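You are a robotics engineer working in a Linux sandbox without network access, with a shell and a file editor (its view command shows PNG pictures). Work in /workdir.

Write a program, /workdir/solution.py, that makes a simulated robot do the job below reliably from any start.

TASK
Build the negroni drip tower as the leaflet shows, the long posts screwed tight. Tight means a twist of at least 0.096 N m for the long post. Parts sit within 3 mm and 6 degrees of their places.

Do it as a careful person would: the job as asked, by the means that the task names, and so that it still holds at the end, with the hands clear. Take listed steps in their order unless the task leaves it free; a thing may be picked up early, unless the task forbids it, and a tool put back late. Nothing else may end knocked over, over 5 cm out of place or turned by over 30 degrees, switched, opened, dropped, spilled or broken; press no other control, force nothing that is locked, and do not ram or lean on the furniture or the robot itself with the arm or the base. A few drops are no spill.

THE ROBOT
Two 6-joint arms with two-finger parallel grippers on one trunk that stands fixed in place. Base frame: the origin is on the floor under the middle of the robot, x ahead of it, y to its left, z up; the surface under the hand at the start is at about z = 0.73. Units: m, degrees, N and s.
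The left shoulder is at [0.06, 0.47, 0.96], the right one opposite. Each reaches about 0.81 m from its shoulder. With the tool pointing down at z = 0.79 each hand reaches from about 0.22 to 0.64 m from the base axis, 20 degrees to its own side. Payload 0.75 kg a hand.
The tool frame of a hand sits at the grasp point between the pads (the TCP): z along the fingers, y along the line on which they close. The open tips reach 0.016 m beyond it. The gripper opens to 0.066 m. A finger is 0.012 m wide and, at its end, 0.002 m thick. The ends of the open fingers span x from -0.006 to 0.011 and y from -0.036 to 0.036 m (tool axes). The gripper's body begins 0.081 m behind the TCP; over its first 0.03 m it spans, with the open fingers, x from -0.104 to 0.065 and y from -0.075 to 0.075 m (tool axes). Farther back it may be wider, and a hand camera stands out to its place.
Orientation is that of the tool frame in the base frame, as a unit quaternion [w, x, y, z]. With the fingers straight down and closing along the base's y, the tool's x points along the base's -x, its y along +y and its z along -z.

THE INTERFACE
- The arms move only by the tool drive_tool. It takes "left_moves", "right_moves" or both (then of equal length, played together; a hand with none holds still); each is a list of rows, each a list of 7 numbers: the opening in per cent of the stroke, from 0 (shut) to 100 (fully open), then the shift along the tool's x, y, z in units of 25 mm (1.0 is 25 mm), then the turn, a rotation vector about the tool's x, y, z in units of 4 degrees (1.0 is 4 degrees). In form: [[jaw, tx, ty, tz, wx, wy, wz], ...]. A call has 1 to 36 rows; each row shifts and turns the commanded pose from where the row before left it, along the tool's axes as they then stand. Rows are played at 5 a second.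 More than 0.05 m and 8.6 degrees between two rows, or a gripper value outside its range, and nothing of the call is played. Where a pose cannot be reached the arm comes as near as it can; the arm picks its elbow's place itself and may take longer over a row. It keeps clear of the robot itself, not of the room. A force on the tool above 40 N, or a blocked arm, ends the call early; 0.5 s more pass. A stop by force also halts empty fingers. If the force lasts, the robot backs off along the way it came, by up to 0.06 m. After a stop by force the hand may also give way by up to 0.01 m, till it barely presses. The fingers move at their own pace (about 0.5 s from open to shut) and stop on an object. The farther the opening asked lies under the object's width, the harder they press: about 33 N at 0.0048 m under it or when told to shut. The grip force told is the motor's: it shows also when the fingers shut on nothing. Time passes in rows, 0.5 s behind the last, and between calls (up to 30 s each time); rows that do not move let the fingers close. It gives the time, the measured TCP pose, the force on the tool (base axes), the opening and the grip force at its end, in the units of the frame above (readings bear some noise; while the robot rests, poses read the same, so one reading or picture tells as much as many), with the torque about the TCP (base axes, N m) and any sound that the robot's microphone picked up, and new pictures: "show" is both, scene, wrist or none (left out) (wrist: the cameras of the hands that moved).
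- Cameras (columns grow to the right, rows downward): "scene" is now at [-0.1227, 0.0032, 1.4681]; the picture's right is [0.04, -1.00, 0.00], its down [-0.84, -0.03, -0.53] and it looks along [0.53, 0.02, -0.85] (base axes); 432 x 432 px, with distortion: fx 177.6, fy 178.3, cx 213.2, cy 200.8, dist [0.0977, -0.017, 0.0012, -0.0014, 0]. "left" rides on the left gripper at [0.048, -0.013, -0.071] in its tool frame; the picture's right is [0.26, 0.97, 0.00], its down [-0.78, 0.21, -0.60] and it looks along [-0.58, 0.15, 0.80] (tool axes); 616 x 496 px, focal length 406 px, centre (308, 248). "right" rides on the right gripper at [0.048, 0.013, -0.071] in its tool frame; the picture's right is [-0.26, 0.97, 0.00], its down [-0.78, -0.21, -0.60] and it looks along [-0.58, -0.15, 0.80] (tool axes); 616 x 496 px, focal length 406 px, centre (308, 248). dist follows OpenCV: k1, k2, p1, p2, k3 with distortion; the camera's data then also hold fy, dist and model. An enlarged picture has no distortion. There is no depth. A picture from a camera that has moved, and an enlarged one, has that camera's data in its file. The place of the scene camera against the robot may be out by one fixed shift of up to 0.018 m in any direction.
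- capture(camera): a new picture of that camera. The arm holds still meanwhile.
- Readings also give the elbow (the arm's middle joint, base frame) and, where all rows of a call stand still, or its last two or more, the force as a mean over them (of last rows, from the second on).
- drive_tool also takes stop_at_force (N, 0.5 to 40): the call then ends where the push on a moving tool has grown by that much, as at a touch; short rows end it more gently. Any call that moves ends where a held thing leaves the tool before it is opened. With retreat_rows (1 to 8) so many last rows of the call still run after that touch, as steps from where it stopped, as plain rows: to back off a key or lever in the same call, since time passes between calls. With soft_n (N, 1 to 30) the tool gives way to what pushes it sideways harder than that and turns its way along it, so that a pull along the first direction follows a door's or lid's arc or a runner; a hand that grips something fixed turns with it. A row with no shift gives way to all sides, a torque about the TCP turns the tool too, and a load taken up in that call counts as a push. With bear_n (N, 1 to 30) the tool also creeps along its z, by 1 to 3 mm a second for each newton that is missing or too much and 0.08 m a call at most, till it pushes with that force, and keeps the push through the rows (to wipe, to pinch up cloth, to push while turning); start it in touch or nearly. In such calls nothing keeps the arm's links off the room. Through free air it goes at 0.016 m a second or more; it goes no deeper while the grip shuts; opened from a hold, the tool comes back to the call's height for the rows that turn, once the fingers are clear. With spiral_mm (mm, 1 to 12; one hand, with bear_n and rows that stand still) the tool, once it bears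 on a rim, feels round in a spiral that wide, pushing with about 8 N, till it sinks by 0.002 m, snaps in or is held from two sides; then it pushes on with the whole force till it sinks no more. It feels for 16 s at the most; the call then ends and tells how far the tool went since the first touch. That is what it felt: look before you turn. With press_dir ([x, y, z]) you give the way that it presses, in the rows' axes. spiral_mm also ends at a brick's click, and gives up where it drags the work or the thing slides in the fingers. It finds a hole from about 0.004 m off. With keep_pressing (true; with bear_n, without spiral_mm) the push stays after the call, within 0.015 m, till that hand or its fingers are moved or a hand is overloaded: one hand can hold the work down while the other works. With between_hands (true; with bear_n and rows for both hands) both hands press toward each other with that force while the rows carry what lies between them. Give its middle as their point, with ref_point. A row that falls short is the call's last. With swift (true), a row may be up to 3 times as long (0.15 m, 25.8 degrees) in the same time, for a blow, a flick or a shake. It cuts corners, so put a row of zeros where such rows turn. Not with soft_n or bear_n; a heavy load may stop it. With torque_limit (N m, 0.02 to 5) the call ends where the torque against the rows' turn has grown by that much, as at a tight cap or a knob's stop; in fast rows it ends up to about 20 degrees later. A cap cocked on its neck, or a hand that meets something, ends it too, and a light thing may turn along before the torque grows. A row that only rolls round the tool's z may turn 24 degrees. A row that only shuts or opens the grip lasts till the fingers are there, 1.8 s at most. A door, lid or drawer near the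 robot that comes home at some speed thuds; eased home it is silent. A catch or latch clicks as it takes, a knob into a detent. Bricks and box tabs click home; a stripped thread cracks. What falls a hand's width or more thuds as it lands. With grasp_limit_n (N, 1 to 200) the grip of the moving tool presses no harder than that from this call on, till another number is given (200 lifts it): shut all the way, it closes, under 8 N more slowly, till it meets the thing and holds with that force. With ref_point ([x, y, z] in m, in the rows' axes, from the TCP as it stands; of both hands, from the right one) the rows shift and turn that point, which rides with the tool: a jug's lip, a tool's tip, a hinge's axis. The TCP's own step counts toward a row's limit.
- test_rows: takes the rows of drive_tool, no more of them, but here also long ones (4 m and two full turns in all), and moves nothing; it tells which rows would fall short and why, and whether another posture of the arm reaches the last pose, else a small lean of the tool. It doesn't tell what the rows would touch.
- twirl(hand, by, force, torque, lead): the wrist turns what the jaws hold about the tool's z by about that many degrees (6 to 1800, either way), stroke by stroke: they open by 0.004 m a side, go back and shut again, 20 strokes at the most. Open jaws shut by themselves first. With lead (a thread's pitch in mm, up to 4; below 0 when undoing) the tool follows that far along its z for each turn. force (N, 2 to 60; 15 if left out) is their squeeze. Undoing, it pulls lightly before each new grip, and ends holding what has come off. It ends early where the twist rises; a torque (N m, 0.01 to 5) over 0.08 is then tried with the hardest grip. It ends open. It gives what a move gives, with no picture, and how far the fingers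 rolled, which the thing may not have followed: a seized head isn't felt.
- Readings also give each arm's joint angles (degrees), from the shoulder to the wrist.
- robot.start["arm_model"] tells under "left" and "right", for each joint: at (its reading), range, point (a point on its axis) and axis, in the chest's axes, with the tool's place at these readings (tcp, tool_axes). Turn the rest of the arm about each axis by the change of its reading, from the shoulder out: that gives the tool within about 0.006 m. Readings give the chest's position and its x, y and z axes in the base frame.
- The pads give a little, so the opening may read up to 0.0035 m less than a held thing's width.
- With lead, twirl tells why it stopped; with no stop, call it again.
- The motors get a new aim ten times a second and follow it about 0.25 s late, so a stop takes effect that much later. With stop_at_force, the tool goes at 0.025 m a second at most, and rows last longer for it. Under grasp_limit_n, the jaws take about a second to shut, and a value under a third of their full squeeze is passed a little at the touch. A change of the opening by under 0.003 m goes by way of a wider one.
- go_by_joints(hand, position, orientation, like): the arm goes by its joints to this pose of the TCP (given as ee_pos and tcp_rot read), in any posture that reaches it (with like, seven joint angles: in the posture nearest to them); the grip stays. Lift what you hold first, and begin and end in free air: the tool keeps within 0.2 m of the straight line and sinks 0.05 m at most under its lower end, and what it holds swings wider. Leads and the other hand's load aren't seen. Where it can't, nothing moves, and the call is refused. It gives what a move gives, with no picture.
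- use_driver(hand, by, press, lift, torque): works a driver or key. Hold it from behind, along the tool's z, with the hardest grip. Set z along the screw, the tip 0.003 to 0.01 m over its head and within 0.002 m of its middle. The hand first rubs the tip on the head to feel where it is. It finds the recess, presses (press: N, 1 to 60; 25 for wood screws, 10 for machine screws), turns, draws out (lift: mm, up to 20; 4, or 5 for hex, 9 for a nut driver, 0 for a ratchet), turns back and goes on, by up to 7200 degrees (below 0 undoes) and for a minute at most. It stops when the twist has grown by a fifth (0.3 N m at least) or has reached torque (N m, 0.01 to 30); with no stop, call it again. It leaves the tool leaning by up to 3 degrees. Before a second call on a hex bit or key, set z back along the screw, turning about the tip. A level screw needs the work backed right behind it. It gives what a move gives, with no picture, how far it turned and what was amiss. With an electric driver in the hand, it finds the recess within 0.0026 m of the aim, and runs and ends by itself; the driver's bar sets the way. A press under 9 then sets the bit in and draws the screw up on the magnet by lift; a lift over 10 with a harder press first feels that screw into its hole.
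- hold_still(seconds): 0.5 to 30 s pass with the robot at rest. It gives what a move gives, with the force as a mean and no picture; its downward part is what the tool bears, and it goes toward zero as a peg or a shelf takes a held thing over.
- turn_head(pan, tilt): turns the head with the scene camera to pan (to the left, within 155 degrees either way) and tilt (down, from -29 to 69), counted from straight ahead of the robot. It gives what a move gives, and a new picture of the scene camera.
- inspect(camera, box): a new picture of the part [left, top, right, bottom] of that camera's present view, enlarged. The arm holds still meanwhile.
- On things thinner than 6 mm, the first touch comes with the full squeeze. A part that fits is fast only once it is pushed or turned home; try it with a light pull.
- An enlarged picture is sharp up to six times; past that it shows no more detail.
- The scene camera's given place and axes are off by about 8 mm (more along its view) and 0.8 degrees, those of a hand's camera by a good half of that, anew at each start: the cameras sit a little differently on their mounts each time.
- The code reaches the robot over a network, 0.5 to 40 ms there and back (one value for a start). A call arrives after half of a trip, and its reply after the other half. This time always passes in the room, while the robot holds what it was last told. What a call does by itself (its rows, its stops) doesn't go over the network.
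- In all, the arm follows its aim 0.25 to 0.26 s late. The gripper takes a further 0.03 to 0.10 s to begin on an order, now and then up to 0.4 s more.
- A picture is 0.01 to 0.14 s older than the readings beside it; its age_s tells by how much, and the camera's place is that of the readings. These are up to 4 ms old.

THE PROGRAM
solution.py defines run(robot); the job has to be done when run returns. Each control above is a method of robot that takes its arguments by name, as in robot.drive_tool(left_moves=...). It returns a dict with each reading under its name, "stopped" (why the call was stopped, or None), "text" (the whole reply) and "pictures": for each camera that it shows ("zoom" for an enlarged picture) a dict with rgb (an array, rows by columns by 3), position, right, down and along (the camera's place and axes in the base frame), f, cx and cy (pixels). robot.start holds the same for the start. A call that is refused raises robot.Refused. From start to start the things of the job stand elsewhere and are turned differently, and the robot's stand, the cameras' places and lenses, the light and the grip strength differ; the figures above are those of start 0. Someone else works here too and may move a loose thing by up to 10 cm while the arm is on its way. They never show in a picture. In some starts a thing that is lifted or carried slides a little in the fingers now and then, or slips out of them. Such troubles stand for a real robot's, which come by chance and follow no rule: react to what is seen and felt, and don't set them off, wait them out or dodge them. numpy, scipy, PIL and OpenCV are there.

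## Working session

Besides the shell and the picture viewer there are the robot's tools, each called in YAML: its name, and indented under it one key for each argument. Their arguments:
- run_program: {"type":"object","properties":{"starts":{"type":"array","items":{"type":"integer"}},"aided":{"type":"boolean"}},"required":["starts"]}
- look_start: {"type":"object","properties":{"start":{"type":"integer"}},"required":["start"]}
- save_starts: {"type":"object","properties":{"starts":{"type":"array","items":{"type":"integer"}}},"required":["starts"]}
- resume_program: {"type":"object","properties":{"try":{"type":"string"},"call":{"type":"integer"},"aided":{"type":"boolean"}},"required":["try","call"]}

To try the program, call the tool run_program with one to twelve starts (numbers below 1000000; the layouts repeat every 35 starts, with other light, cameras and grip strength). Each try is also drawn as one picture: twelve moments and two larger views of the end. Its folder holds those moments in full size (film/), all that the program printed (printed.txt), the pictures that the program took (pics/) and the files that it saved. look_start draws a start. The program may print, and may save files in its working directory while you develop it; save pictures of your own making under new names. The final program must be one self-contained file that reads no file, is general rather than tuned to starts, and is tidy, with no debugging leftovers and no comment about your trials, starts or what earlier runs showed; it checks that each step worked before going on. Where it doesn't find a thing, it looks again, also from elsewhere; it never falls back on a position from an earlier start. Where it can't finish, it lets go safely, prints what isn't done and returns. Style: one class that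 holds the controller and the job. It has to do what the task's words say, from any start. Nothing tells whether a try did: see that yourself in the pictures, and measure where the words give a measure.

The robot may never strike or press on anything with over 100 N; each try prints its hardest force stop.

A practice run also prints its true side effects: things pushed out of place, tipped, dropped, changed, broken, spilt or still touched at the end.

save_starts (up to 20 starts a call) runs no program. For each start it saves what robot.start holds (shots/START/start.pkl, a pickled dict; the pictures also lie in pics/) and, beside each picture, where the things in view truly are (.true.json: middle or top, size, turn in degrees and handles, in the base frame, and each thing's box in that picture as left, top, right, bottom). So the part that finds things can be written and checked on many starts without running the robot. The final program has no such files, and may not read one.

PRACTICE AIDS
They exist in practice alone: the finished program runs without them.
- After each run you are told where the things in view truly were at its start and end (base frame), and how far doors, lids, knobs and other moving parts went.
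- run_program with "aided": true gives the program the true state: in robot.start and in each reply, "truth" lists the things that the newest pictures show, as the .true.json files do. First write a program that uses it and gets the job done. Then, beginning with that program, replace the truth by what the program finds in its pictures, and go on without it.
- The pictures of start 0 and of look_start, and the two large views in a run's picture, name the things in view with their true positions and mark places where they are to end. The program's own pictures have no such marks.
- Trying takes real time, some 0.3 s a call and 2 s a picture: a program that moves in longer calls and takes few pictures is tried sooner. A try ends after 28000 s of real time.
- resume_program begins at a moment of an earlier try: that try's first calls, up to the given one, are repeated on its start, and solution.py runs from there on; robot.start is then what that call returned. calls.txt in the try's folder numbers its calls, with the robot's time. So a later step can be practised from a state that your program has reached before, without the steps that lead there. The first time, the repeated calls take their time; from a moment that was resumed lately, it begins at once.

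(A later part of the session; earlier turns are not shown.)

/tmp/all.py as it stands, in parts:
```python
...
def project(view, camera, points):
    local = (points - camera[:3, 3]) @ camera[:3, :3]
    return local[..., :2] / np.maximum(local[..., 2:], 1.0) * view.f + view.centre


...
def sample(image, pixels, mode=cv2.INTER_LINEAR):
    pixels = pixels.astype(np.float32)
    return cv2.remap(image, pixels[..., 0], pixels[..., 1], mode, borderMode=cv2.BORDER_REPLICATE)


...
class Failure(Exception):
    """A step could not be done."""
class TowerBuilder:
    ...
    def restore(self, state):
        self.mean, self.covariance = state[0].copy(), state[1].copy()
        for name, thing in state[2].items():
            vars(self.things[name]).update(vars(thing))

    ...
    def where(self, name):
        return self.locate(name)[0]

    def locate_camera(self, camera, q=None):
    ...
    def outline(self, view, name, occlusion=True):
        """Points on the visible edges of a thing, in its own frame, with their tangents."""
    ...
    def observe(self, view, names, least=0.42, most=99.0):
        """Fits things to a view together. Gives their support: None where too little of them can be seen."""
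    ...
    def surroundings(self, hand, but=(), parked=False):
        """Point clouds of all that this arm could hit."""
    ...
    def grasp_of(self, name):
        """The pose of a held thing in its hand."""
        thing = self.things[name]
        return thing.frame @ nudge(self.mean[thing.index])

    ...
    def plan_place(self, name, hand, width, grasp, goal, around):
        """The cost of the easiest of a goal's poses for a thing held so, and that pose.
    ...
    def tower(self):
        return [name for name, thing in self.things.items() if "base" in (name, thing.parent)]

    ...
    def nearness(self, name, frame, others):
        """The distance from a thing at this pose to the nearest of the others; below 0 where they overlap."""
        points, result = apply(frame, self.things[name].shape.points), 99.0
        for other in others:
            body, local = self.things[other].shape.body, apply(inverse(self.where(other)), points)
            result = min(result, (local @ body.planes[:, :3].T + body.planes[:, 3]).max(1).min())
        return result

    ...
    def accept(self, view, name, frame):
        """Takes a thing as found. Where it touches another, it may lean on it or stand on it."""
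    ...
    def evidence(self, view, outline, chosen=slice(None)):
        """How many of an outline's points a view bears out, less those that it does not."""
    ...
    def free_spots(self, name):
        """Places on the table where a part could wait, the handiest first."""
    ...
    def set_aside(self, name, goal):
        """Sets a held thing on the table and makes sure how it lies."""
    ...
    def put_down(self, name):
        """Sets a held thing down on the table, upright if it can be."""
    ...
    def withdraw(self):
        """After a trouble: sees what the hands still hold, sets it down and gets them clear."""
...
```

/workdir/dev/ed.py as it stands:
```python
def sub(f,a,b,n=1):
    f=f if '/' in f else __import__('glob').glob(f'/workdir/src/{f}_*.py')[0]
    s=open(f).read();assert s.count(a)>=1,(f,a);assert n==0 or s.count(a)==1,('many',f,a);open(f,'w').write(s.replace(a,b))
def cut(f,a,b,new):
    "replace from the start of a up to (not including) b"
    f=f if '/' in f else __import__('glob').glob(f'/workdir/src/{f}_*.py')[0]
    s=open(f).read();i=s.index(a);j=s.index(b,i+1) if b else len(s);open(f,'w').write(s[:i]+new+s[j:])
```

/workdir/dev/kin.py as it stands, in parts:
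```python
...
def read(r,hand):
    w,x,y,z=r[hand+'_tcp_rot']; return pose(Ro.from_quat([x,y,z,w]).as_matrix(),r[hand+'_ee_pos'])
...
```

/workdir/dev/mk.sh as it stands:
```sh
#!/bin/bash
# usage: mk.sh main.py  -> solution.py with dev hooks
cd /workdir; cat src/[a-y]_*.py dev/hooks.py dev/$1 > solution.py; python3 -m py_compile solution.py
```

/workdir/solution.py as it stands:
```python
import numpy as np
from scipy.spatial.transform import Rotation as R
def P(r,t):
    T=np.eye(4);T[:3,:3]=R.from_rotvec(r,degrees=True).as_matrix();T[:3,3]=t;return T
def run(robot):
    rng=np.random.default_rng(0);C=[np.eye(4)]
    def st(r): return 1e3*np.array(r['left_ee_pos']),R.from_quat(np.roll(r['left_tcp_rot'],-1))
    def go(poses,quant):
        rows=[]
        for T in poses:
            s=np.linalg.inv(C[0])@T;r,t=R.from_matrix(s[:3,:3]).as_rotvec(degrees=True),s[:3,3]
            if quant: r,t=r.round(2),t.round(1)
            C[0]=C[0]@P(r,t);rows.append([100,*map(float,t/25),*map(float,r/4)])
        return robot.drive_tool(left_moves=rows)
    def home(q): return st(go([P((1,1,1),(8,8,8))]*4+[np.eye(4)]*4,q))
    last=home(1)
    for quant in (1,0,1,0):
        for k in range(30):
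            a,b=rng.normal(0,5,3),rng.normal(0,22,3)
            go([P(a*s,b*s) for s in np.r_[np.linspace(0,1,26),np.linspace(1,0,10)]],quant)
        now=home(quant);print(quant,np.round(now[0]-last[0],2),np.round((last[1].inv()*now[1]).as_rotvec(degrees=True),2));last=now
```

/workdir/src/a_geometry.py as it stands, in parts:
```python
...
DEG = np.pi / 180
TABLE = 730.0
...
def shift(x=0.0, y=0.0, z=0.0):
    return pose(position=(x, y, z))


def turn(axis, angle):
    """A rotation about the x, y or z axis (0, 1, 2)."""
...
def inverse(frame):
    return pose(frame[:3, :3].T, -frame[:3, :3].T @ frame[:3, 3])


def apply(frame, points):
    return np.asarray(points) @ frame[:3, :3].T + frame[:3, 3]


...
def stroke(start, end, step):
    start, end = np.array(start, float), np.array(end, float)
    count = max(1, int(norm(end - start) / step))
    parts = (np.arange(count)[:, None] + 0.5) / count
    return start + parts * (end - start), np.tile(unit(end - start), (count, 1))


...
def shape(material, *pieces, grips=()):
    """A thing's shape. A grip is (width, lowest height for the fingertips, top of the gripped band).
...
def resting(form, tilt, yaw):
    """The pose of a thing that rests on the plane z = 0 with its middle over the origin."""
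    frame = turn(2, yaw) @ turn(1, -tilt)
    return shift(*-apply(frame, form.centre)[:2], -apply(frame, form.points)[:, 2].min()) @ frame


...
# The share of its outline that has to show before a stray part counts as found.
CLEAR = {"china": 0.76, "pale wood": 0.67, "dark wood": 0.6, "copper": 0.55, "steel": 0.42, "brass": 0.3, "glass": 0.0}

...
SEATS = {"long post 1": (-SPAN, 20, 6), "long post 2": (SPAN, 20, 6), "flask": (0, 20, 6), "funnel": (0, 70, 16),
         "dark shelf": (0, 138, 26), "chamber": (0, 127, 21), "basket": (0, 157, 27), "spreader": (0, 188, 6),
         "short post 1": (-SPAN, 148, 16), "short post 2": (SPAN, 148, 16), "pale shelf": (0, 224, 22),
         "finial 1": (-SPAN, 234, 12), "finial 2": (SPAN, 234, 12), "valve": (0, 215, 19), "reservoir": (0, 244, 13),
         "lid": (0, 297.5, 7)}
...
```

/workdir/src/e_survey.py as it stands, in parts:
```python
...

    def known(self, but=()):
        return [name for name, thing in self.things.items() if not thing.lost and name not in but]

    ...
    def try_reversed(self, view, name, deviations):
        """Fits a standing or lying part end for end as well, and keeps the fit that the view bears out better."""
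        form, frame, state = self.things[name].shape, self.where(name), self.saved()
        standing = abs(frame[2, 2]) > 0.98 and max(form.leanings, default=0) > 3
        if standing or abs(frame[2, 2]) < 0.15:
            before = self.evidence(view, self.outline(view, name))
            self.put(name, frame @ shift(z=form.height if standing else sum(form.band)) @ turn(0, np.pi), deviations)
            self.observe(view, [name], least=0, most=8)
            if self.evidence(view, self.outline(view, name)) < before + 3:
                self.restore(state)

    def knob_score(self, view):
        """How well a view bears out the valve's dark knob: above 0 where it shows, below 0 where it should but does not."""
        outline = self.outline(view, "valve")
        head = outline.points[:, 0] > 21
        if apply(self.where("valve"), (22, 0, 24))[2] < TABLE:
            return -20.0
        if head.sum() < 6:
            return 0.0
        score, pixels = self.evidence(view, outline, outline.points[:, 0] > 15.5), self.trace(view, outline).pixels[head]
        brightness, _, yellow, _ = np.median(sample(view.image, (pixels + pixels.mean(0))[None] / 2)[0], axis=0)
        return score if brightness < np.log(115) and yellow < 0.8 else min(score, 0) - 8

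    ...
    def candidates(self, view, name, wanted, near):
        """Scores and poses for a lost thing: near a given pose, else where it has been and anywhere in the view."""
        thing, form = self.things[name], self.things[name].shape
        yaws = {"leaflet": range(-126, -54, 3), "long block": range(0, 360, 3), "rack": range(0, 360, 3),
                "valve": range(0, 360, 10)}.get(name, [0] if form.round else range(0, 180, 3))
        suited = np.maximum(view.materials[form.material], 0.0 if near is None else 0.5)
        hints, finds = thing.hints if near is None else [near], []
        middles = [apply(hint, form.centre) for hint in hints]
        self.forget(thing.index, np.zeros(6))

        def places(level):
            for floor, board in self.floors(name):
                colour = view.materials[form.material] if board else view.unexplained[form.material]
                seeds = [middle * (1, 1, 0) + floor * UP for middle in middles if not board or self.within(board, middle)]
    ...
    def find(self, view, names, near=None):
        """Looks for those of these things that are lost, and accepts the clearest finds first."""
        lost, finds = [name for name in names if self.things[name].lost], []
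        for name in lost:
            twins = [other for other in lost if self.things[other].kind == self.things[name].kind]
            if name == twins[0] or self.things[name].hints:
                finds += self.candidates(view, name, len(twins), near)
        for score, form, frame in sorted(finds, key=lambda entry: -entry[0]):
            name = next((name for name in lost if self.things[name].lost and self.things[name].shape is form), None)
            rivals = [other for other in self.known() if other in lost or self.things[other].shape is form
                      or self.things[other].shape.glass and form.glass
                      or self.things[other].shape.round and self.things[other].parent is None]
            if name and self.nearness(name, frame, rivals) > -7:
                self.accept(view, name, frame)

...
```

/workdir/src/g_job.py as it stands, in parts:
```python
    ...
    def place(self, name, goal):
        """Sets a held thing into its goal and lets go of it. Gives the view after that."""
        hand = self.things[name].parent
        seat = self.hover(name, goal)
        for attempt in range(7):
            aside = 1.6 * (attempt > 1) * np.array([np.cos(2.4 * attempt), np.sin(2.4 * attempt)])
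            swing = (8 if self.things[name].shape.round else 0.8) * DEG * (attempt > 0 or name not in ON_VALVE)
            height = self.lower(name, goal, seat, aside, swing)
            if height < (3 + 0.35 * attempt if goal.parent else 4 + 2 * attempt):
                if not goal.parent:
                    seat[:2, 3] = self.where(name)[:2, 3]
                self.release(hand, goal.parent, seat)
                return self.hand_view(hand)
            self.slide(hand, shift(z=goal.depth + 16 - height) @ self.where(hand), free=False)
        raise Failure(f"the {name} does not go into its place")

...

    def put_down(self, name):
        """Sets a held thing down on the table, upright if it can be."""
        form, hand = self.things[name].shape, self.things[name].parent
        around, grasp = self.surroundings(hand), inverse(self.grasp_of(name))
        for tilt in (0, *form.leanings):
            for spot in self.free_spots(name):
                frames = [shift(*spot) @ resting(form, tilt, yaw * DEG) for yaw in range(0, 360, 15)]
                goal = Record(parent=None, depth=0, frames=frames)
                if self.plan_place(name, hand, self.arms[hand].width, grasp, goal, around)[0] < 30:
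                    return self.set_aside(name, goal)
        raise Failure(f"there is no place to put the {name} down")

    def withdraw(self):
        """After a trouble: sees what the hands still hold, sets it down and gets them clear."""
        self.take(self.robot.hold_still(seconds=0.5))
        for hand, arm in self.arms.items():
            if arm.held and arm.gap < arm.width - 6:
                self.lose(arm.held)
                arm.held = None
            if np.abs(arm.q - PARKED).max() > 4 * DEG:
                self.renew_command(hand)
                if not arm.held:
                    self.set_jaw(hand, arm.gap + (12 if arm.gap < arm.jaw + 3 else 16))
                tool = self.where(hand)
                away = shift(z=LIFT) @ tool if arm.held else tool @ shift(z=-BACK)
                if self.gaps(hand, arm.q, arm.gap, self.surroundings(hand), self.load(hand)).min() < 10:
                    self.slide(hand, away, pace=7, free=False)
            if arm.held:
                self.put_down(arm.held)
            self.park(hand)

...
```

View /tmp/b.png

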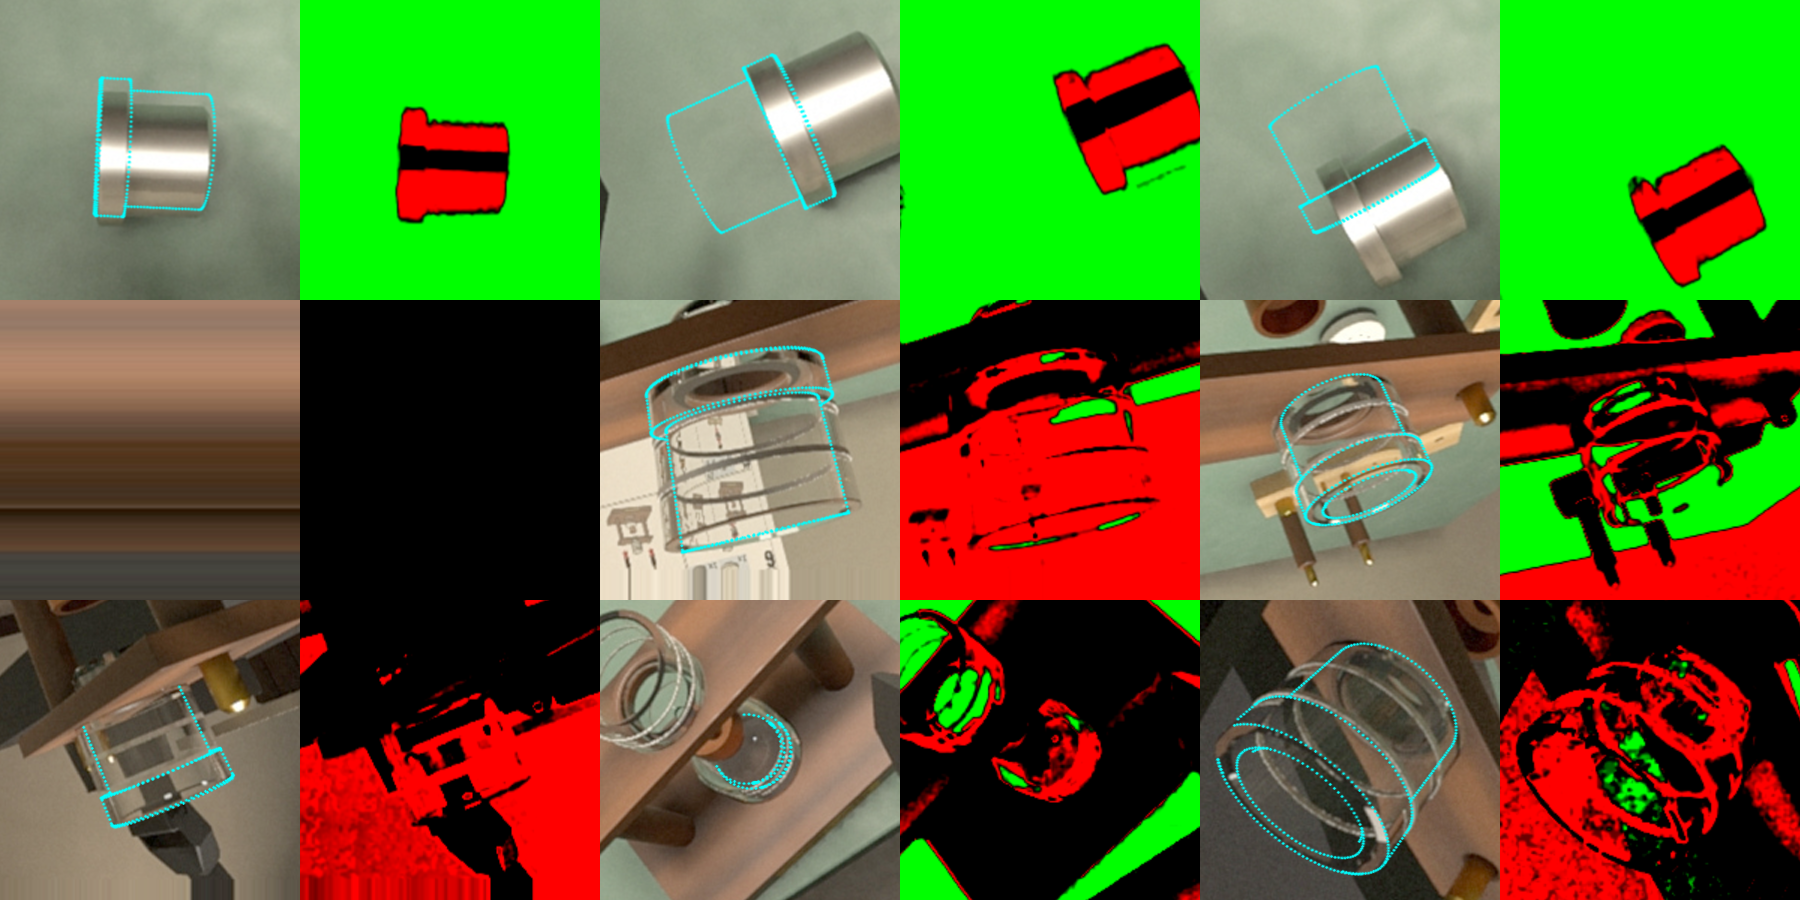

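```bash
cd /workdir && cat > /tmp/e1.py <<'E'
exec(open('/workdir/dev/ed.py').read())
sub('g','''        for attempt in range(7):
            aside = 1.6 * (attempt > 1) * np.array([np.cos(2.4 * attempt), np.sin(2.4 * attempt)])''','''        for attempt in range(12):
            aside = np.sqrt(max(attempt - 1, 0)) * np.array([np.cos(2.4 * attempt), np.sin(2.4 * attempt)])''')
sub('g','height < (3 + 0.35 * attempt if goal.parent else 4 + 2 * attempt)','height < (3 + 0.35 * min(attempt, 6) if goal.parent else 4 + 2 * attempt)')
cut('g','    def put_down(self, name):','    def withdraw(self):','''    def put_down(self, name):
        """Sets a held thing down on the table, upright if it can be, or else back where it was picked."""
        form, hand = self.things[name].shape, self.things[name].parent
        around, grasp = self.surroundings(hand), inverse(self.grasp_of(name))
        choices = [[shift(*spot) @ resting(form, tilt, yaw * DEG) for yaw in range(0, 360, 15)]
                   for tilt in (0, *form.leanings) for spot in self.free_spots(name)]
        for frames in choices + [self.things[name].hints[:1]]:
            goal = Record(parent=None, depth=0, frames=frames)
            if self.plan_place(name, hand, self.arms[hand].width, grasp, goal, around)[0] < 30:
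                return self.set_aside(name, goal)
        raise Failure(f"there is no place to put the {name} down")

''')
sub('e','''        suited = np.maximum(view.materials[form.material], 0.0 if near is None else 0.5)''','''        suited = np.maximum(view.materials[form.material], 0.0 if near is None else 0.5 - 0.5 * view.materials["table"])''')
sub('e','''    def known(self, but=()):''','''    def too_deep(self, name, frame):
        """Whether a part at this pose would lie within a part of the tower, and lower than its own seat."""
        seated = [other for other in self.tower() if self.things[other].shape.round]
        lowest = apply(frame, self.things[name].shape.points)[:, 2].min()
        return name in SEATS and lowest < TABLE + SEATS[name][1] - 4 and self.nearness(name, frame, seated) < -7

    def known(self, but=()):''')
sub('e','''            if name and self.nearness(name, frame, rivals) > -7:
                self.accept(view, name, frame)''','''            if name and self.nearness(name, frame, rivals) > -7 and not self.too_deep(name, frame):
                self.accept(view, name, frame)
                self.things[name].lost = self.too_deep(name, self.where(name))''')
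cut('e','''        standing = abs(frame[2, 2]) > 0.98''','    def knob_score','''        standing = abs(frame[2, 2]) > 0.98 and max(form.leanings, default=0) > 3

        def merit():
            axis = apply(self.where(name), stroke((0, 0, 2), (0, 0, form.height - 2), 2)[0])
            bare = sample(view.materials["table"], project(view, self.locate_camera(view.camera)[0], axis)[None]).mean()
            return self.evidence(view, self.outline(view, name)) - 150 * bare

        if standing or abs(frame[2, 2]) < 0.15:
            before = merit()
            self.put(name, frame @ shift(z=form.height if standing else sum(form.band)) @ turn(0, np.pi), deviations)
            self.observe(view, [name], least=0, most=8)
            if merit() < before + 3:
                self.restore(state)

''')
sub('a','"steel": 0.42, "brass": 0.3','"steel": 0.3, "brass": 0.3')
E
python3 /tmp/e1.py; grep -n "^TABLE\|TABLE =" src/a_geometry.py; OMP_NUM_THREADS=1 python3 dev/x1.py 042_start70:{498,500,502,504,506,508,512,516,520,525,527,529}:basket
```

```text
20:TABLE = 730.0
042_start70:498:basket   ev t83 5/289   ev t99 21/305  -> False [346.9 -124.5 750.3 y93 t83.3] 1s
042_start70:500:basket  -> False [342.0 -125.6 749.7 y127 t81.1] 1s
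042_start70:502:basket   ev t86 -67/313   ev t94 -4/295  -> False [361.7 -139.9 751.7 y7 t86.2] 2s
042_start70:504:basket   ev t82 22/305   ev t96 9/290  -> False [342.1 -125.1 749.8 y82 t82.0] 2s
042_start70:506:basket  -> True [336.4 22.0 919.9 y160 t162.0] 30s
042_start70:508:basket   ev t82 -16/218   ev t97 -9/230  -> False [293.2 78.9 883.9 y-26 t82.0] 30s
042_start70:512:basket   ev t82 7/19   ev t104 -8/99  -> False [323.3 11.8 775.3 y-168 t82.2] 22s
042_start70:516:basket   ev t90 3/138   ev t97 -2/172   ev t97 8/211   ev t86 9/145  -> False [334.8 7.6 901.9 y120 t97.1] 24s
042_start70:520:basket  -> True [309.4 88.0 920.0 y160 t162.0] 20s
042_start70:525:basket  -> True [315.8 51.1 920.0 y160 t162.0] 22s
042_start70:527:basket  -> True [294.4 34.0 920.0 y160 t162.0] 18s
042_start70:529:basket  -> True [300.4 70.0 920.0 y160 t162.0] 16s
```

View /tmp/b.png

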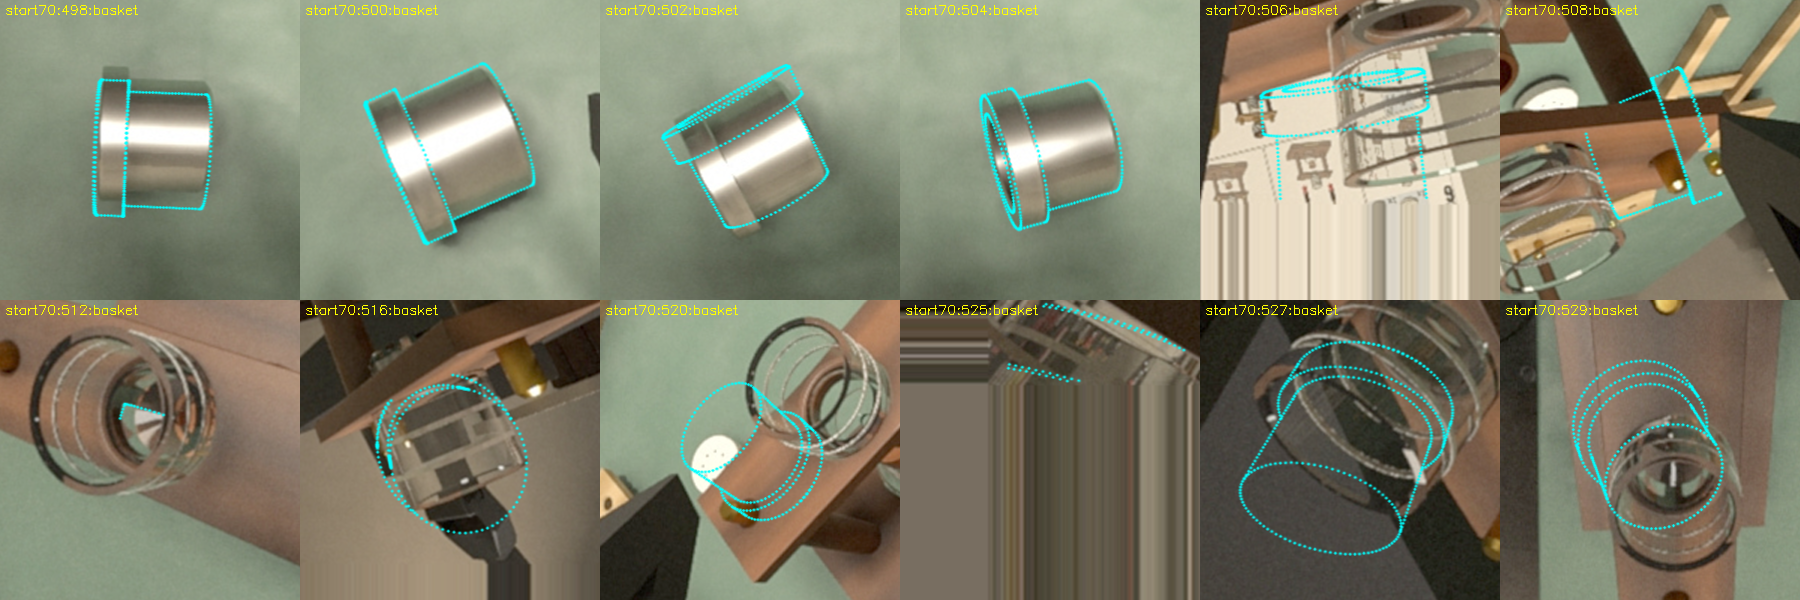

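```bash
cd /workdir && python3 dev/lint.py; dev/mk.sh j1.py; rm -rf /tmp/src_v13; cp -r src /tmp/src_v13; cat dev/j1.py; df -h . | tail -1
```

```text
undefined set()
no attr set() unused methods set()
unused top set() lines 2438 long 0
def run(robot):
    b=Dev(Spy(robot));t0=time.time()
    try: b.build()
    except Exception: say(traceback.format_exc());print(traceback.format_exc()[-400:])
    finish(b,t0)
/dev/vda        252G   14G   68G  17% /
```

run_program:
  starts: [80,81,82,83,84,85,86,87,88,89]
  aided: true

```text
start 80: the program ran to its end; ended at 1630 s after 707 calls; force stops 0; side effects: none; picture: runs/046_start80/film.png
truly, at the start (base frame, m): tower base middle [0.484, -0.021, 0.743], turned -87.0 degrees; short post middle [0.628, 0.235, 0.801], turned -73.0 degrees; finial middle [0.38, -0.037, 0.743], turned 105.0 degrees; short post middle [0.645, 0.178, 0.801], turned -73.0 degrees; finial middle [0.287, -0.034, 0.743], turned 27.0 degrees; dark shelf middle [0.379, 0.242, 0.749], turned -60.0 degrees; pale shelf middle [0.466, 0.292, 0.749], turned -60.0 degrees; flask middle [0.36, -0.136, 0.763], turned 61.0 degrees; copper funnel middle [0.592, -0.023, 0.746], turned -146.0 degrees; infusion chamber middle [0.563, -0.285, 0.765], turned -88.0 degrees; peel basket middle [0.413, -0.478, 0.748], turned -116.0 degrees; drip spreader middle [0.432, -0.221, 0.737], turned -162.0 degrees; drip valve middle [0.285, -0.28, 0.751], turned -118.0 degrees; reservoir middle [0.459, -0.266, 0.76], turned -104.0 degrees; reservoir lid middle [0.302, -0.361, 0.743], turned -63.0 degrees; long post middle [0.593, 0.35, 0.815], turned 107.0 degrees
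truly, at the end (base frame, m): tower base middle [0.368, 0.03, 0.743], turned -86.0 degrees; short post middle [0.373, -0.035, 0.927], turned -116.0 degrees; finial middle [0.373, -0.035, 0.977], turned 130.0 degrees; short post middle [0.364, 0.096, 0.927], turned -87.0 degrees; finial middle [0.364, 0.096, 0.977], turned 1.0 degrees; dark shelf middle [0.368, 0.03, 0.873], turned -86.0 degrees; pale shelf middle [0.369, 0.03, 0.959], turned -86.0 degrees; flask middle [0.368, 0.03, 0.783], turned -71.0 degrees; copper funnel middle [0.367, 0.029, 0.816], turned -172.0 degrees; infusion chamber middle [0.369, 0.03, 0.886], turned -23.0 degrees; peel basket middle [0.369, 0.03, 0.905], turned -124.0 degrees; drip spreader middle [0.368, 0.03, 0.925], turned -69.0 degrees; drip valve middle [0.364, 0.03, 0.967], turned -86.0 degrees; reservoir middle [0.369, 0.031, 1.004], turned 49.0 degrees; reservoir lid middle [0.369, 0.031, 1.04], turned 96.0 degrees; long post middle [0.372, -0.035, 0.819], turned 85.0 degrees
The tower is built.

start 81: the program ran to its end; ended at 1585 s after 718 calls; force stops 0; side effects: none; picture: runs/046_start81/film.png
truly, at the start (base frame, m): tower base middle [0.527, 0.058, 0.743], turned 56.0 degrees; short post middle [0.618, 0.294, 0.801], turned -79.0 degrees; finial middle [0.379, -0.244, 0.743], turned 35.0 degrees; short post middle [0.63, 0.235, 0.801], turned -79.0 degrees; finial middle [0.436, -0.127, 0.743], turned -96.0 degrees; dark shelf middle [0.404, 0.358, 0.749], turned -98.0 degrees; pale shelf middle [0.503, 0.344, 0.749], turned -98.0 degrees; flask middle [0.318, 0.087, 0.763], turned -51.0 degrees; copper funnel middle [0.312, 0.01, 0.746], turned -31.0 degrees; infusion chamber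 middle [0.303, -0.36, 0.758], turned -89.0 degrees; peel basket middle [0.365, -0.125, 0.748], turned 107.0 degrees; drip spreader middle [0.346, -0.006, 0.737], turned -3.0 degrees; drip valve middle [0.338, -0.425, 0.751], turned -167.0 degrees; reservoir middle [0.558, -0.389, 0.773], turned -163.0 degrees; reservoir lid middle [0.294, -0.278, 0.743], turned -148.0 degrees; long post middle [0.595, 0.412, 0.815], turned 101.0 degrees
truly, at the end (base frame, m): tower base middle [0.34, 0.025, 0.743], turned 56.0 degrees; short post middle [0.303, -0.03, 0.927], turned -146.0 degrees; finial middle [0.377, 0.079, 0.977], turned -55.0 degrees; short post middle [0.377, 0.079, 0.927], turned -139.0 degrees; finial middle [0.303, -0.03, 0.977], turned -54.0 degrees; dark shelf middle [0.34, 0.025, 0.873], turned -124.0 degrees; pale shelf middle [0.339, 0.024, 0.959], turned -124.0 degrees; flask middle [0.339, 0.025, 0.783], turned -68.0 degrees; copper funnel middle [0.339, 0.026, 0.816], turned -59.0 degrees; infusion chamber middle [0.34, 0.025, 0.886], turned -138.0 degrees; peel basket middle [0.34, 0.025, 0.905], turned 24.0 degrees; drip spreader middle [0.34, 0.026, 0.925], turned -8.0 degrees; drip valve middle [0.344, 0.022, 0.967], turned 57.0 degrees; reservoir middle [0.34, 0.025, 1.004], turned -152.0 degrees; reservoir lid middle [0.339, 0.025, 1.04], turned 118.0 degrees; long post middle [0.303, -0.03, 0.819], turned 69.0 degrees
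The tower is built.

start 82: the program ran to its end; ended at 1938 s after 890 calls; force stops 0; side effects: none; picture: runs/046_start82/film.png
truly, at the start (base frame, m): tower base middle [0.52, -0.079, 0.743], turned -175.0 degrees; short post middle [0.598, 0.187, 0.801], turned -98.0 degrees; finial middle [0.351, 0.063, 0.743], turned 173.0 degrees; short post middle [0.59, 0.128, 0.801], turned -98.0 degrees; finial middle [0.301, -0.005, 0.743], turned -100.0 degrees; dark shelf middle [0.368, 0.293, 0.749], turned -96.0 degrees; pale shelf middle [0.468, 0.283, 0.749], turned -96.0 degrees; flask middle [0.407, -0.205, 0.763], turned 1.0 degrees; copper funnel middle [0.313, -0.057, 0.746], turned 93.0 degrees; infusion chamber middle [0.63, -0.244, 0.758], turned 94.0 degrees; peel basket middle [0.454, 0.135, 0.748], turned 23.0 degrees; drip spreader middle [0.316, -0.258, 0.737], turned -18.0 degrees; drip valve middle [0.447, -0.273, 0.751], turned -100.0 degrees; reservoir middle [0.452, -0.468, 0.76], turned 103.0 degrees; reservoir lid middle [0.335, -0.335, 0.743], turned 174.0 degrees; long post middle [0.613, 0.306, 0.815], turned 82.0 degrees
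truly, at the end (base frame, m): tower base middle [0.332, 0.019, 0.743], turned -176.0 degrees; short post middle [0.266, 0.014, 0.927], turned -99.0 degrees; finial middle [0.266, 0.014, 0.977], turned 179.0 degrees; short post middle [0.397, 0.024, 0.927], turned -17.0 degrees; finial middle [0.397, 0.024, 0.977], turned -160.0 degrees; dark shelf middle [0.332, 0.019, 0.873], turned 4.0 degrees; pale shelf middle [0.332, 0.018, 0.959], turned 4.0 degrees; flask middle [0.332, 0.018, 0.783], turned 5.0 degrees; copper funnel middle [0.332, 0.019, 0.816], turned 151.0 degrees; infusion chamber middle [0.332, 0.019, 0.886], turned 119.0 degrees; peel basket middle [0.331, 0.019, 0.905], turned 18.0 degrees; drip spreader middle [0.331, 0.019, 0.925], turned -73.0 degrees; drip valve middle [0.331, 0.024, 0.967], turned -176.0 degrees; reservoir middle [0.331, 0.019, 1.004], turned 108.0 degrees; reservoir lid middle [0.331, 0.018, 1.04], turned 104.0 degrees; long post middle [0.266, 0.014, 0.819], turned 18.0 degrees
The tower is built.

start 83: the program ran to its end; ended at 1502 s after 685 calls; force stops 0; side effects: none; picture: runs/046_start83/film.png
truly, at the start (base frame, m): tower base middle [0.519, 0.08, 0.743], turned 7.0 degrees; short post middle [0.679, 0.268, 0.801], turned -66.0 degrees; finial middle [0.364, -0.021, 0.743], turned 75.0 degrees; short post middle [0.703, 0.213, 0.801], turned -66.0 degrees; finial middle [0.468, -0.208, 0.743], turned 135.0 degrees; dark shelf middle [0.424, 0.269, 0.749], turned -76.0 degrees; pale shelf middle [0.521, 0.294, 0.749], turned -76.0 degrees; flask middle [0.405, -0.126, 0.763], turned 25.0 degrees; copper funnel middle [0.53, -0.095, 0.746], turned 71.0 degrees; infusion chamber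 middle [0.648, -0.397, 0.758], turned -165.0 degrees; peel basket middle [0.354, -0.399, 0.748], turned -110.0 degrees; drip spreader middle [0.288, -0.169, 0.737], turned -86.0 degrees; drip valve middle [0.439, -0.048, 0.751], turned 39.0 degrees; reservoir middle [0.313, -0.303, 0.76], turned 41.0 degrees; reservoir lid middle [0.285, -0.045, 0.743], turned 3.0 degrees; long post middle [0.631, 0.378, 0.815], turned 114.0 degrees
truly, at the end (base frame, m): tower base middle [0.345, 0.058, 0.743], turned 9.0 degrees; short post middle [0.28, 0.048, 0.927], turned -112.0 degrees; finial middle [0.41, 0.068, 0.977], turned 23.0 degrees; short post middle [0.41, 0.068, 0.927], turned -126.0 degrees; finial middle [0.28, 0.048, 0.977], turned -124.0 degrees; dark shelf middle [0.345, 0.057, 0.873], turned 8.0 degrees; pale shelf middle [0.345, 0.058, 0.959], turned 9.0 degrees; flask middle [0.345, 0.057, 0.783], turned 170.0 degrees; drip spreader middle [0.346, 0.058, 0.925], turned 42.0 degrees; drip valve middle [0.346, 0.053, 0.967], turned 10.0 degrees; reservoir middle [0.345, 0.058, 1.004], turned 169.0 degrees; reservoir lid middle [0.344, 0.058, 1.04], turned -77.0 degrees; long post middle [0.28, 0.048, 0.819], turned 66.0 degrees; valve block middle [0.43, -0.33, 0.744], turned -90.0 degrees; shelf rest middle [0.472, 0.282, 0.737], turned -76.0 degrees
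The tower is built.

start 84: the program ran to its end; ended at 1807 s after 783 calls; force stops 0; side effects: none; picture: runs/046_start84/film.png
truly, at the start (base frame, m): tower base middle [0.344, 0.125, 0.743], turned -179.0 degrees; short post middle [0.614, 0.278, 0.801], turned -124.0 degrees; finial middle [0.39, 0.031, 0.743], turned 133.0 degrees; short post middle [0.58, 0.229, 0.801], turned -124.0 degrees; finial middle [0.374, -0.011, 0.743], turned -132.0 degrees; dark shelf middle [0.359, 0.419, 0.749], turned -118.0 degrees; pale shelf middle [0.447, 0.372, 0.749], turned -118.0 degrees; flask middle [0.398, -0.151, 0.763], turned 43.0 degrees; copper funnel middle [0.603, 0.082, 0.746], turned 159.0 degrees; infusion chamber middle [0.461, -0.013, 0.758], turned -36.0 degrees; peel basket middle [0.298, -0.229, 0.748], turned 166.0 degrees; drip spreader middle [0.278, -0.085, 0.737], turned -57.0 degrees; drip valve middle [0.395, -0.356, 0.751], turned -123.0 degrees; reservoir middle [0.599, -0.287, 0.756], turned 83.0 degrees; reservoir lid middle [0.284, -0.003, 0.743], turned -75.0 degrees; long post middle [0.682, 0.377, 0.815], turned 56.0 degrees
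truly, at the end (base frame, m): tower base middle [0.334, 0.089, 0.743], turned 180.0 degrees; short post middle [0.268, 0.089, 0.927], turned -143.0 degrees; finial middle [0.268, 0.089, 0.977], turned 106.0 degrees; finial middle [0.4, 0.089, 0.977], turned -177.0 degrees; dark shelf middle [0.334, 0.089, 0.873], turned 180.0 degrees; pale shelf middle [0.334, 0.089, 0.959], turned 180.0 degrees; flask middle [0.334, 0.089, 0.783], turned -16.0 degrees; infusion chamber middle [0.334, 0.089, 0.886], turned -17.0 degrees; drip valve middle [0.333, 0.094, 0.967], turned 180.0 degrees; reservoir middle [0.334, 0.089, 1.004], turned -160.0 degrees; reservoir lid middle [0.334, 0.089, 1.04], turned -47.0 degrees; long post middle [0.268, 0.09, 0.819], turned 1.0 degrees; shelf rest middle [0.403, 0.396, 0.737], turned -118.0 degrees; valve block middle [0.38, -0.28, 0.744], turned -90.0 degrees
The tower is built.

start 85: the program ran to its end; ended at 1520 s after 653 calls; force stops 0; side effects: none; picture: runs/046_start85/film.png
truly, at the start (base frame, m): tower base middle [0.386, 0.028, 0.743], turned -94.0 degrees; short post middle [0.538, 0.265, 0.801], turned -67.0 degrees; finial middle [0.535, -0.054, 0.743], turned -104.0 degrees; short post middle [0.561, 0.21, 0.801], turned -67.0 degrees; dark shelf middle [0.243, 0.248, 0.749], turned -87.0 degrees; pale shelf middle [0.343, 0.254, 0.749], turned -87.0 degrees; flask middle [0.614, -0.018, 0.763], turned 167.0 degrees; copper funnel middle [0.554, -0.346, 0.746], turned 54.0 degrees; infusion chamber middle [0.547, -0.142, 0.758], turned -179.0 degrees; peel basket middle [0.345, -0.198, 0.748], turned -79.0 degrees; drip spreader middle [0.274, -0.118, 0.737], turned 17.0 degrees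; drip valve middle [0.276, -0.39, 0.751], turned -120.0 degrees; reservoir middle [0.425, -0.446, 0.755], turned -13.0 degrees; reservoir lid middle [0.256, -0.285, 0.743], turned 4.0 degrees; long post middle [0.49, 0.375, 0.815], turned 113.0 degrees; long post middle [0.514, 0.32, 0.815], turned 113.0 degrees
truly, at the end (base frame, m): tower base middle [0.301, 0.024, 0.743], turned -94.0 degrees; short post middle [0.297, -0.042, 0.927], turned -109.0 degrees; finial middle [0.297, -0.042, 0.977], turned -78.0 degrees; short post middle [0.306, 0.09, 0.927], turned -109.0 degrees; finial middle [0.306, 0.09, 0.977], turned -20.0 degrees; dark shelf middle [0.301, 0.024, 0.873], turned -94.0 degrees; pale shelf middle [0.302, 0.024, 0.959], turned -94.0 degrees; flask middle [0.301, 0.023, 0.783], turned 132.0 degrees; copper funnel middle [0.301, 0.024, 0.816], turned 65.0 degrees; infusion chamber middle [0.3, 0.023, 0.886], turned -169.0 degrees; peel basket middle [0.3, 0.023, 0.905], turned -84.0 degrees; drip spreader middle [0.3, 0.023, 0.925], turned -63.0 degrees; drip valve middle [0.296, 0.024, 0.967], turned -94.0 degrees; reservoir middle [0.301, 0.023, 1.004], turned -102.0 degrees; reservoir lid middle [0.301, 0.023, 1.04], turned -76.0 degrees; long post middle [0.297, -0.042, 0.819], turned 71.0 degrees
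The tower is built.

start 86: the program ran to its end; ended at 1555 s after 698 calls; force stops 0; side effects: none; picture: runs/046_start86/film.png
truly, at the start (base frame, m): tower base middle [0.503, 0.031, 0.743], turned -24.0 degrees; short post middle [0.691, 0.265, 0.801], turned -60.0 degrees; finial middle [0.359, 0.039, 0.743], turned -14.0 degrees; short post middle [0.721, 0.213, 0.801], turned -60.0 degrees; finial middle [0.437, 0.212, 0.743], turned 163.0 degrees; dark shelf middle [0.331, 0.381, 0.749], turned -108.0 degrees; pale shelf middle [0.426, 0.351, 0.749], turned -108.0 degrees; flask middle [0.387, -0.118, 0.763], turned 93.0 degrees; copper funnel middle [0.607, -0.166, 0.746], turned 13.0 degrees; infusion chamber middle [0.445, -0.219, 0.758], turned 177.0 degrees; peel basket middle [0.289, -0.209, 0.748], turned 95.0 degrees; drip spreader middle [0.378, -0.22, 0.737], turned 178.0 degrees; drip valve middle [0.32, -0.397, 0.751], turned -155.0 degrees; reservoir middle [0.604, -0.345, 0.755], turned -105.0 degrees; reservoir lid middle [0.476, -0.42, 0.743], turned 27.0 degrees; long post middle [0.631, 0.369, 0.815], turned 120.0 degrees
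truly, at the end (base frame, m): tower base middle [0.363, 0.057, 0.743], turned -23.0 degrees; short post middle [0.424, 0.031, 0.927], turned -82.0 degrees; finial middle [0.302, 0.082, 0.977], turned -38.0 degrees; short post middle [0.302, 0.082, 0.927], turned -7.0 degrees; finial middle [0.424, 0.031, 0.977], turned 97.0 degrees; dark shelf middle [0.363, 0.057, 0.873], turned -23.0 degrees; pale shelf middle [0.363, 0.057, 0.959], turned -23.0 degrees; flask middle [0.363, 0.057, 0.783], turned -169.0 degrees; copper funnel middle [0.363, 0.058, 0.816], turned 64.0 degrees; infusion chamber middle [0.363, 0.057, 0.886], turned -100.0 degrees; peel basket middle [0.362, 0.057, 0.905], turned -3.0 degrees; drip spreader middle [0.362, 0.057, 0.925], turned -90.0 degrees; drip valve middle [0.362, 0.052, 0.967], turned -21.0 degrees; reservoir middle [0.364, 0.057, 1.004], turned -35.0 degrees; reservoir lid middle [0.364, 0.056, 1.04], turned 179.0 degrees; long post middle [0.424, 0.031, 0.819], turned 98.0 degrees
The tower is built.

start 87: the program ran to its end; ended at 1511 s after 674 calls; force stops 0; side effects: none; picture: runs/046_start87/film.png
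truly, at the start (base frame, m): tower base middle [0.486, 0.064, 0.743], turned -91.0 degrees; short post middle [0.644, 0.213, 0.801], turned -93.0 degrees; finial middle [0.426, -0.158, 0.743], turned 117.0 degrees; short post middle [0.64, 0.153, 0.801], turned -93.0 degrees; finial middle [0.418, -0.075, 0.743], turned -3.0 degrees; dark shelf middle [0.337, 0.304, 0.749], turned -78.0 degrees; pale shelf middle [0.435, 0.324, 0.749], turned -78.0 degrees; flask middle [0.28, 0.112, 0.763], turned -169.0 degrees; copper funnel middle [0.601, -0.382, 0.746], turned 39.0 degrees; infusion chamber middle [0.562, -0.208, 0.765], turned -96.0 degrees; peel basket middle [0.61, 0.037, 0.748], turned -99.0 degrees; drip spreader middle [0.303, -0.25, 0.737], turned -94.0 degrees; drip valve middle [0.288, -0.362, 0.751], turned -80.0 degrees; reservoir middle [0.334, -0.18, 0.76], turned -88.0 degrees; reservoir lid middle [0.482, -0.44, 0.743], turned -172.0 degrees; long post middle [0.651, 0.332, 0.815], turned 87.0 degrees
truly, at the end (base frame, m): tower base middle [0.305, 0.042, 0.743], turned -91.0 degrees; short post middle [0.304, -0.024, 0.927], turned -135.0 degrees; finial middle [0.306, 0.108, 0.977], turned 41.0 degrees; short post middle [0.306, 0.108, 0.927], turned -105.0 degrees; finial middle [0.304, -0.024, 0.977], turned -65.0 degrees; dark shelf middle [0.305, 0.042, 0.873], turned -91.0 degrees; pale shelf middle [0.305, 0.042, 0.959], turned -91.0 degrees; flask middle [0.305, 0.041, 0.783], turned 176.0 degrees; copper funnel middle [0.305, 0.042, 0.816], turned 66.0 degrees; infusion chamber middle [0.306, 0.043, 0.886], turned -84.0 degrees; peel basket middle [0.306, 0.043, 0.905], turned -101.0 degrees; drip spreader middle [0.306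, 0.044, 0.925], turned 55.0 degrees; drip valve middle [0.3, 0.042, 0.967], turned -90.0 degrees; reservoir middle [0.306, 0.043, 1.004], turned -14.0 degrees; reservoir lid middle [0.306, 0.042, 1.04], turned -37.0 degrees; long post middle [0.304, -0.024, 0.819], turned 29.0 degrees
The tower is built.

start 88: the program ran to its end; ended at 1565 s after 679 calls; force stops 0; side effects: none; picture: runs/046_start88/film.png
truly, at the start (base frame, m): tower base middle [0.625, 0.086, 0.743], turned 0.0 degrees; short post middle [0.585, 0.303, 0.801], turned -97.0 degrees; finial middle [0.533, -0.048, 0.743], turned -26.0 degrees; short post middle [0.578, 0.243, 0.801], turned -97.0 degrees; finial middle [0.303, -0.012, 0.743], turned -21.0 degrees; dark shelf middle [0.373, 0.315, 0.749], turned -99.0 degrees; pale shelf middle [0.472, 0.299, 0.749], turned -99.0 degrees; flask middle [0.427, -0.469, 0.763], turned 174.0 degrees; copper funnel middle [0.509, -0.414, 0.746], turned -38.0 degrees; infusion chamber middle [0.603, -0.264, 0.758], turned -9.0 degrees; peel basket middle [0.405, -0.23, 0.748], turned 145.0 degrees; drip spreader middle [0.434, 0.011, 0.737], turned -87.0 degrees; drip valve middle [0.344, -0.302, 0.751], turned 159.0 degrees; reservoir middle [0.577, -0.393, 0.76], turned -6.0 degrees; reservoir lid middle [0.335, -0.389, 0.743], turned -21.0 degrees; long post middle [0.599, 0.422, 0.815], turned 83.0 degrees
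truly, at the end (base frame, m): tower base middle [0.339, 0.035, 0.743], turned 3.0 degrees; short post middle [0.273, 0.031, 0.927], turned -74.0 degrees; finial middle [0.273, 0.031, 0.977], turned 7.0 degrees; short post middle [0.405, 0.039, 0.927], turned -102.0 degrees; finial middle [0.406, 0.039, 0.977], turned -79.0 degrees; dark shelf middle [0.339, 0.034, 0.873], turned 3.0 degrees; pale shelf middle [0.34, 0.035, 0.959], turned 3.0 degrees; flask middle [0.34, 0.035, 0.783], turned -143.0 degrees; drip spreader middle [0.338, 0.034, 0.925], turned -114.0 degrees; drip valve middle [0.34, 0.03, 0.967], turned 4.0 degrees; reservoir middle [0.339, 0.035, 1.004], turned 88.0 degrees; reservoir lid middle [0.339, 0.034, 1.04], turned 133.0 degrees; long post middle [0.273, 0.031, 0.819], turned 33.0 degrees; valve block middle [0.43, -0.33, 0.744], turned -90.0 degrees; shelf rest middle [0.423, 0.307, 0.737], turned -99.0 degrees; post block middle [0.588, 0.333, 0.747], turned -97.0 degrees
The tower is built.

start 89: the program ran to its end; ended at 1698 s after 753 calls; force stops 0; side effects: none; picture: runs/046_start89/film.png
truly, at the start (base frame, m): tower base middle [0.516, -0.021, 0.743], turned 148.0 degrees; short post middle [0.646, 0.202, 0.801], turned -114.0 degrees; finial middle [0.353, 0.018, 0.743], turned -105.0 degrees; short post middle [0.622, 0.147, 0.801], turned -114.0 degrees; finial middle [0.31, 0.003, 0.743], turned -61.0 degrees; dark shelf middle [0.356, 0.246, 0.749], turned -91.0 degrees; pale shelf middle [0.456, 0.245, 0.749], turned -91.0 degrees; flask middle [0.339, 0.1, 0.763], turned -24.0 degrees; copper funnel middle [0.348, -0.369, 0.746], turned 93.0 degrees; infusion chamber middle [0.439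, -0.297, 0.758], turned -35.0 degrees; peel basket middle [0.328, -0.09, 0.748], turned 49.0 degrees; drip spreader middle [0.289, -0.206, 0.737], turned -10.0 degrees; drip valve middle [0.491, -0.455, 0.751], turned 35.0 degrees; reservoir middle [0.636, -0.39, 0.757], turned 90.0 degrees; reservoir lid middle [0.452, -0.186, 0.743], turned -113.0 degrees; long post middle [0.695, 0.312, 0.815], turned 66.0 degrees
truly, at the end (base frame, m): tower base middle [0.347, 0.018, 0.743], turned 145.0 degrees; short post middle [0.402, -0.019, 0.927], turned -127.0 degrees; finial middle [0.293, 0.055, 0.977], turned -123.0 degrees; short post middle [0.293, 0.055, 0.927], turned -170.0 degrees; finial middle [0.401, -0.02, 0.977], turned -126.0 degrees; dark shelf middle [0.347, 0.018, 0.873], turned -35.0 degrees; pale shelf middle [0.347, 0.018, 0.959], turned -35.0 degrees; flask middle [0.347, 0.018, 0.783], turned -43.0 degrees; copper funnel middle [0.346, 0.017, 0.816], turned 87.0 degrees; infusion chamber middle [0.347, 0.018, 0.886], turned -25.0 degrees; peel basket middle [0.346, 0.018, 0.905], turned 103.0 degrees; drip spreader middle [0.346, 0.018, 0.925], turned -91.0 degrees; drip valve middle [0.35, 0.022, 0.967], turned 141.0 degrees; reservoir middle [0.347, 0.018, 1.004], turned 162.0 degrees; reservoir lid middle [0.347, 0.017, 1.04], turned -133.0 degrees; long post middle [0.402, -0.019, 0.819], turned 85.0 degrees
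The tower is built.
```

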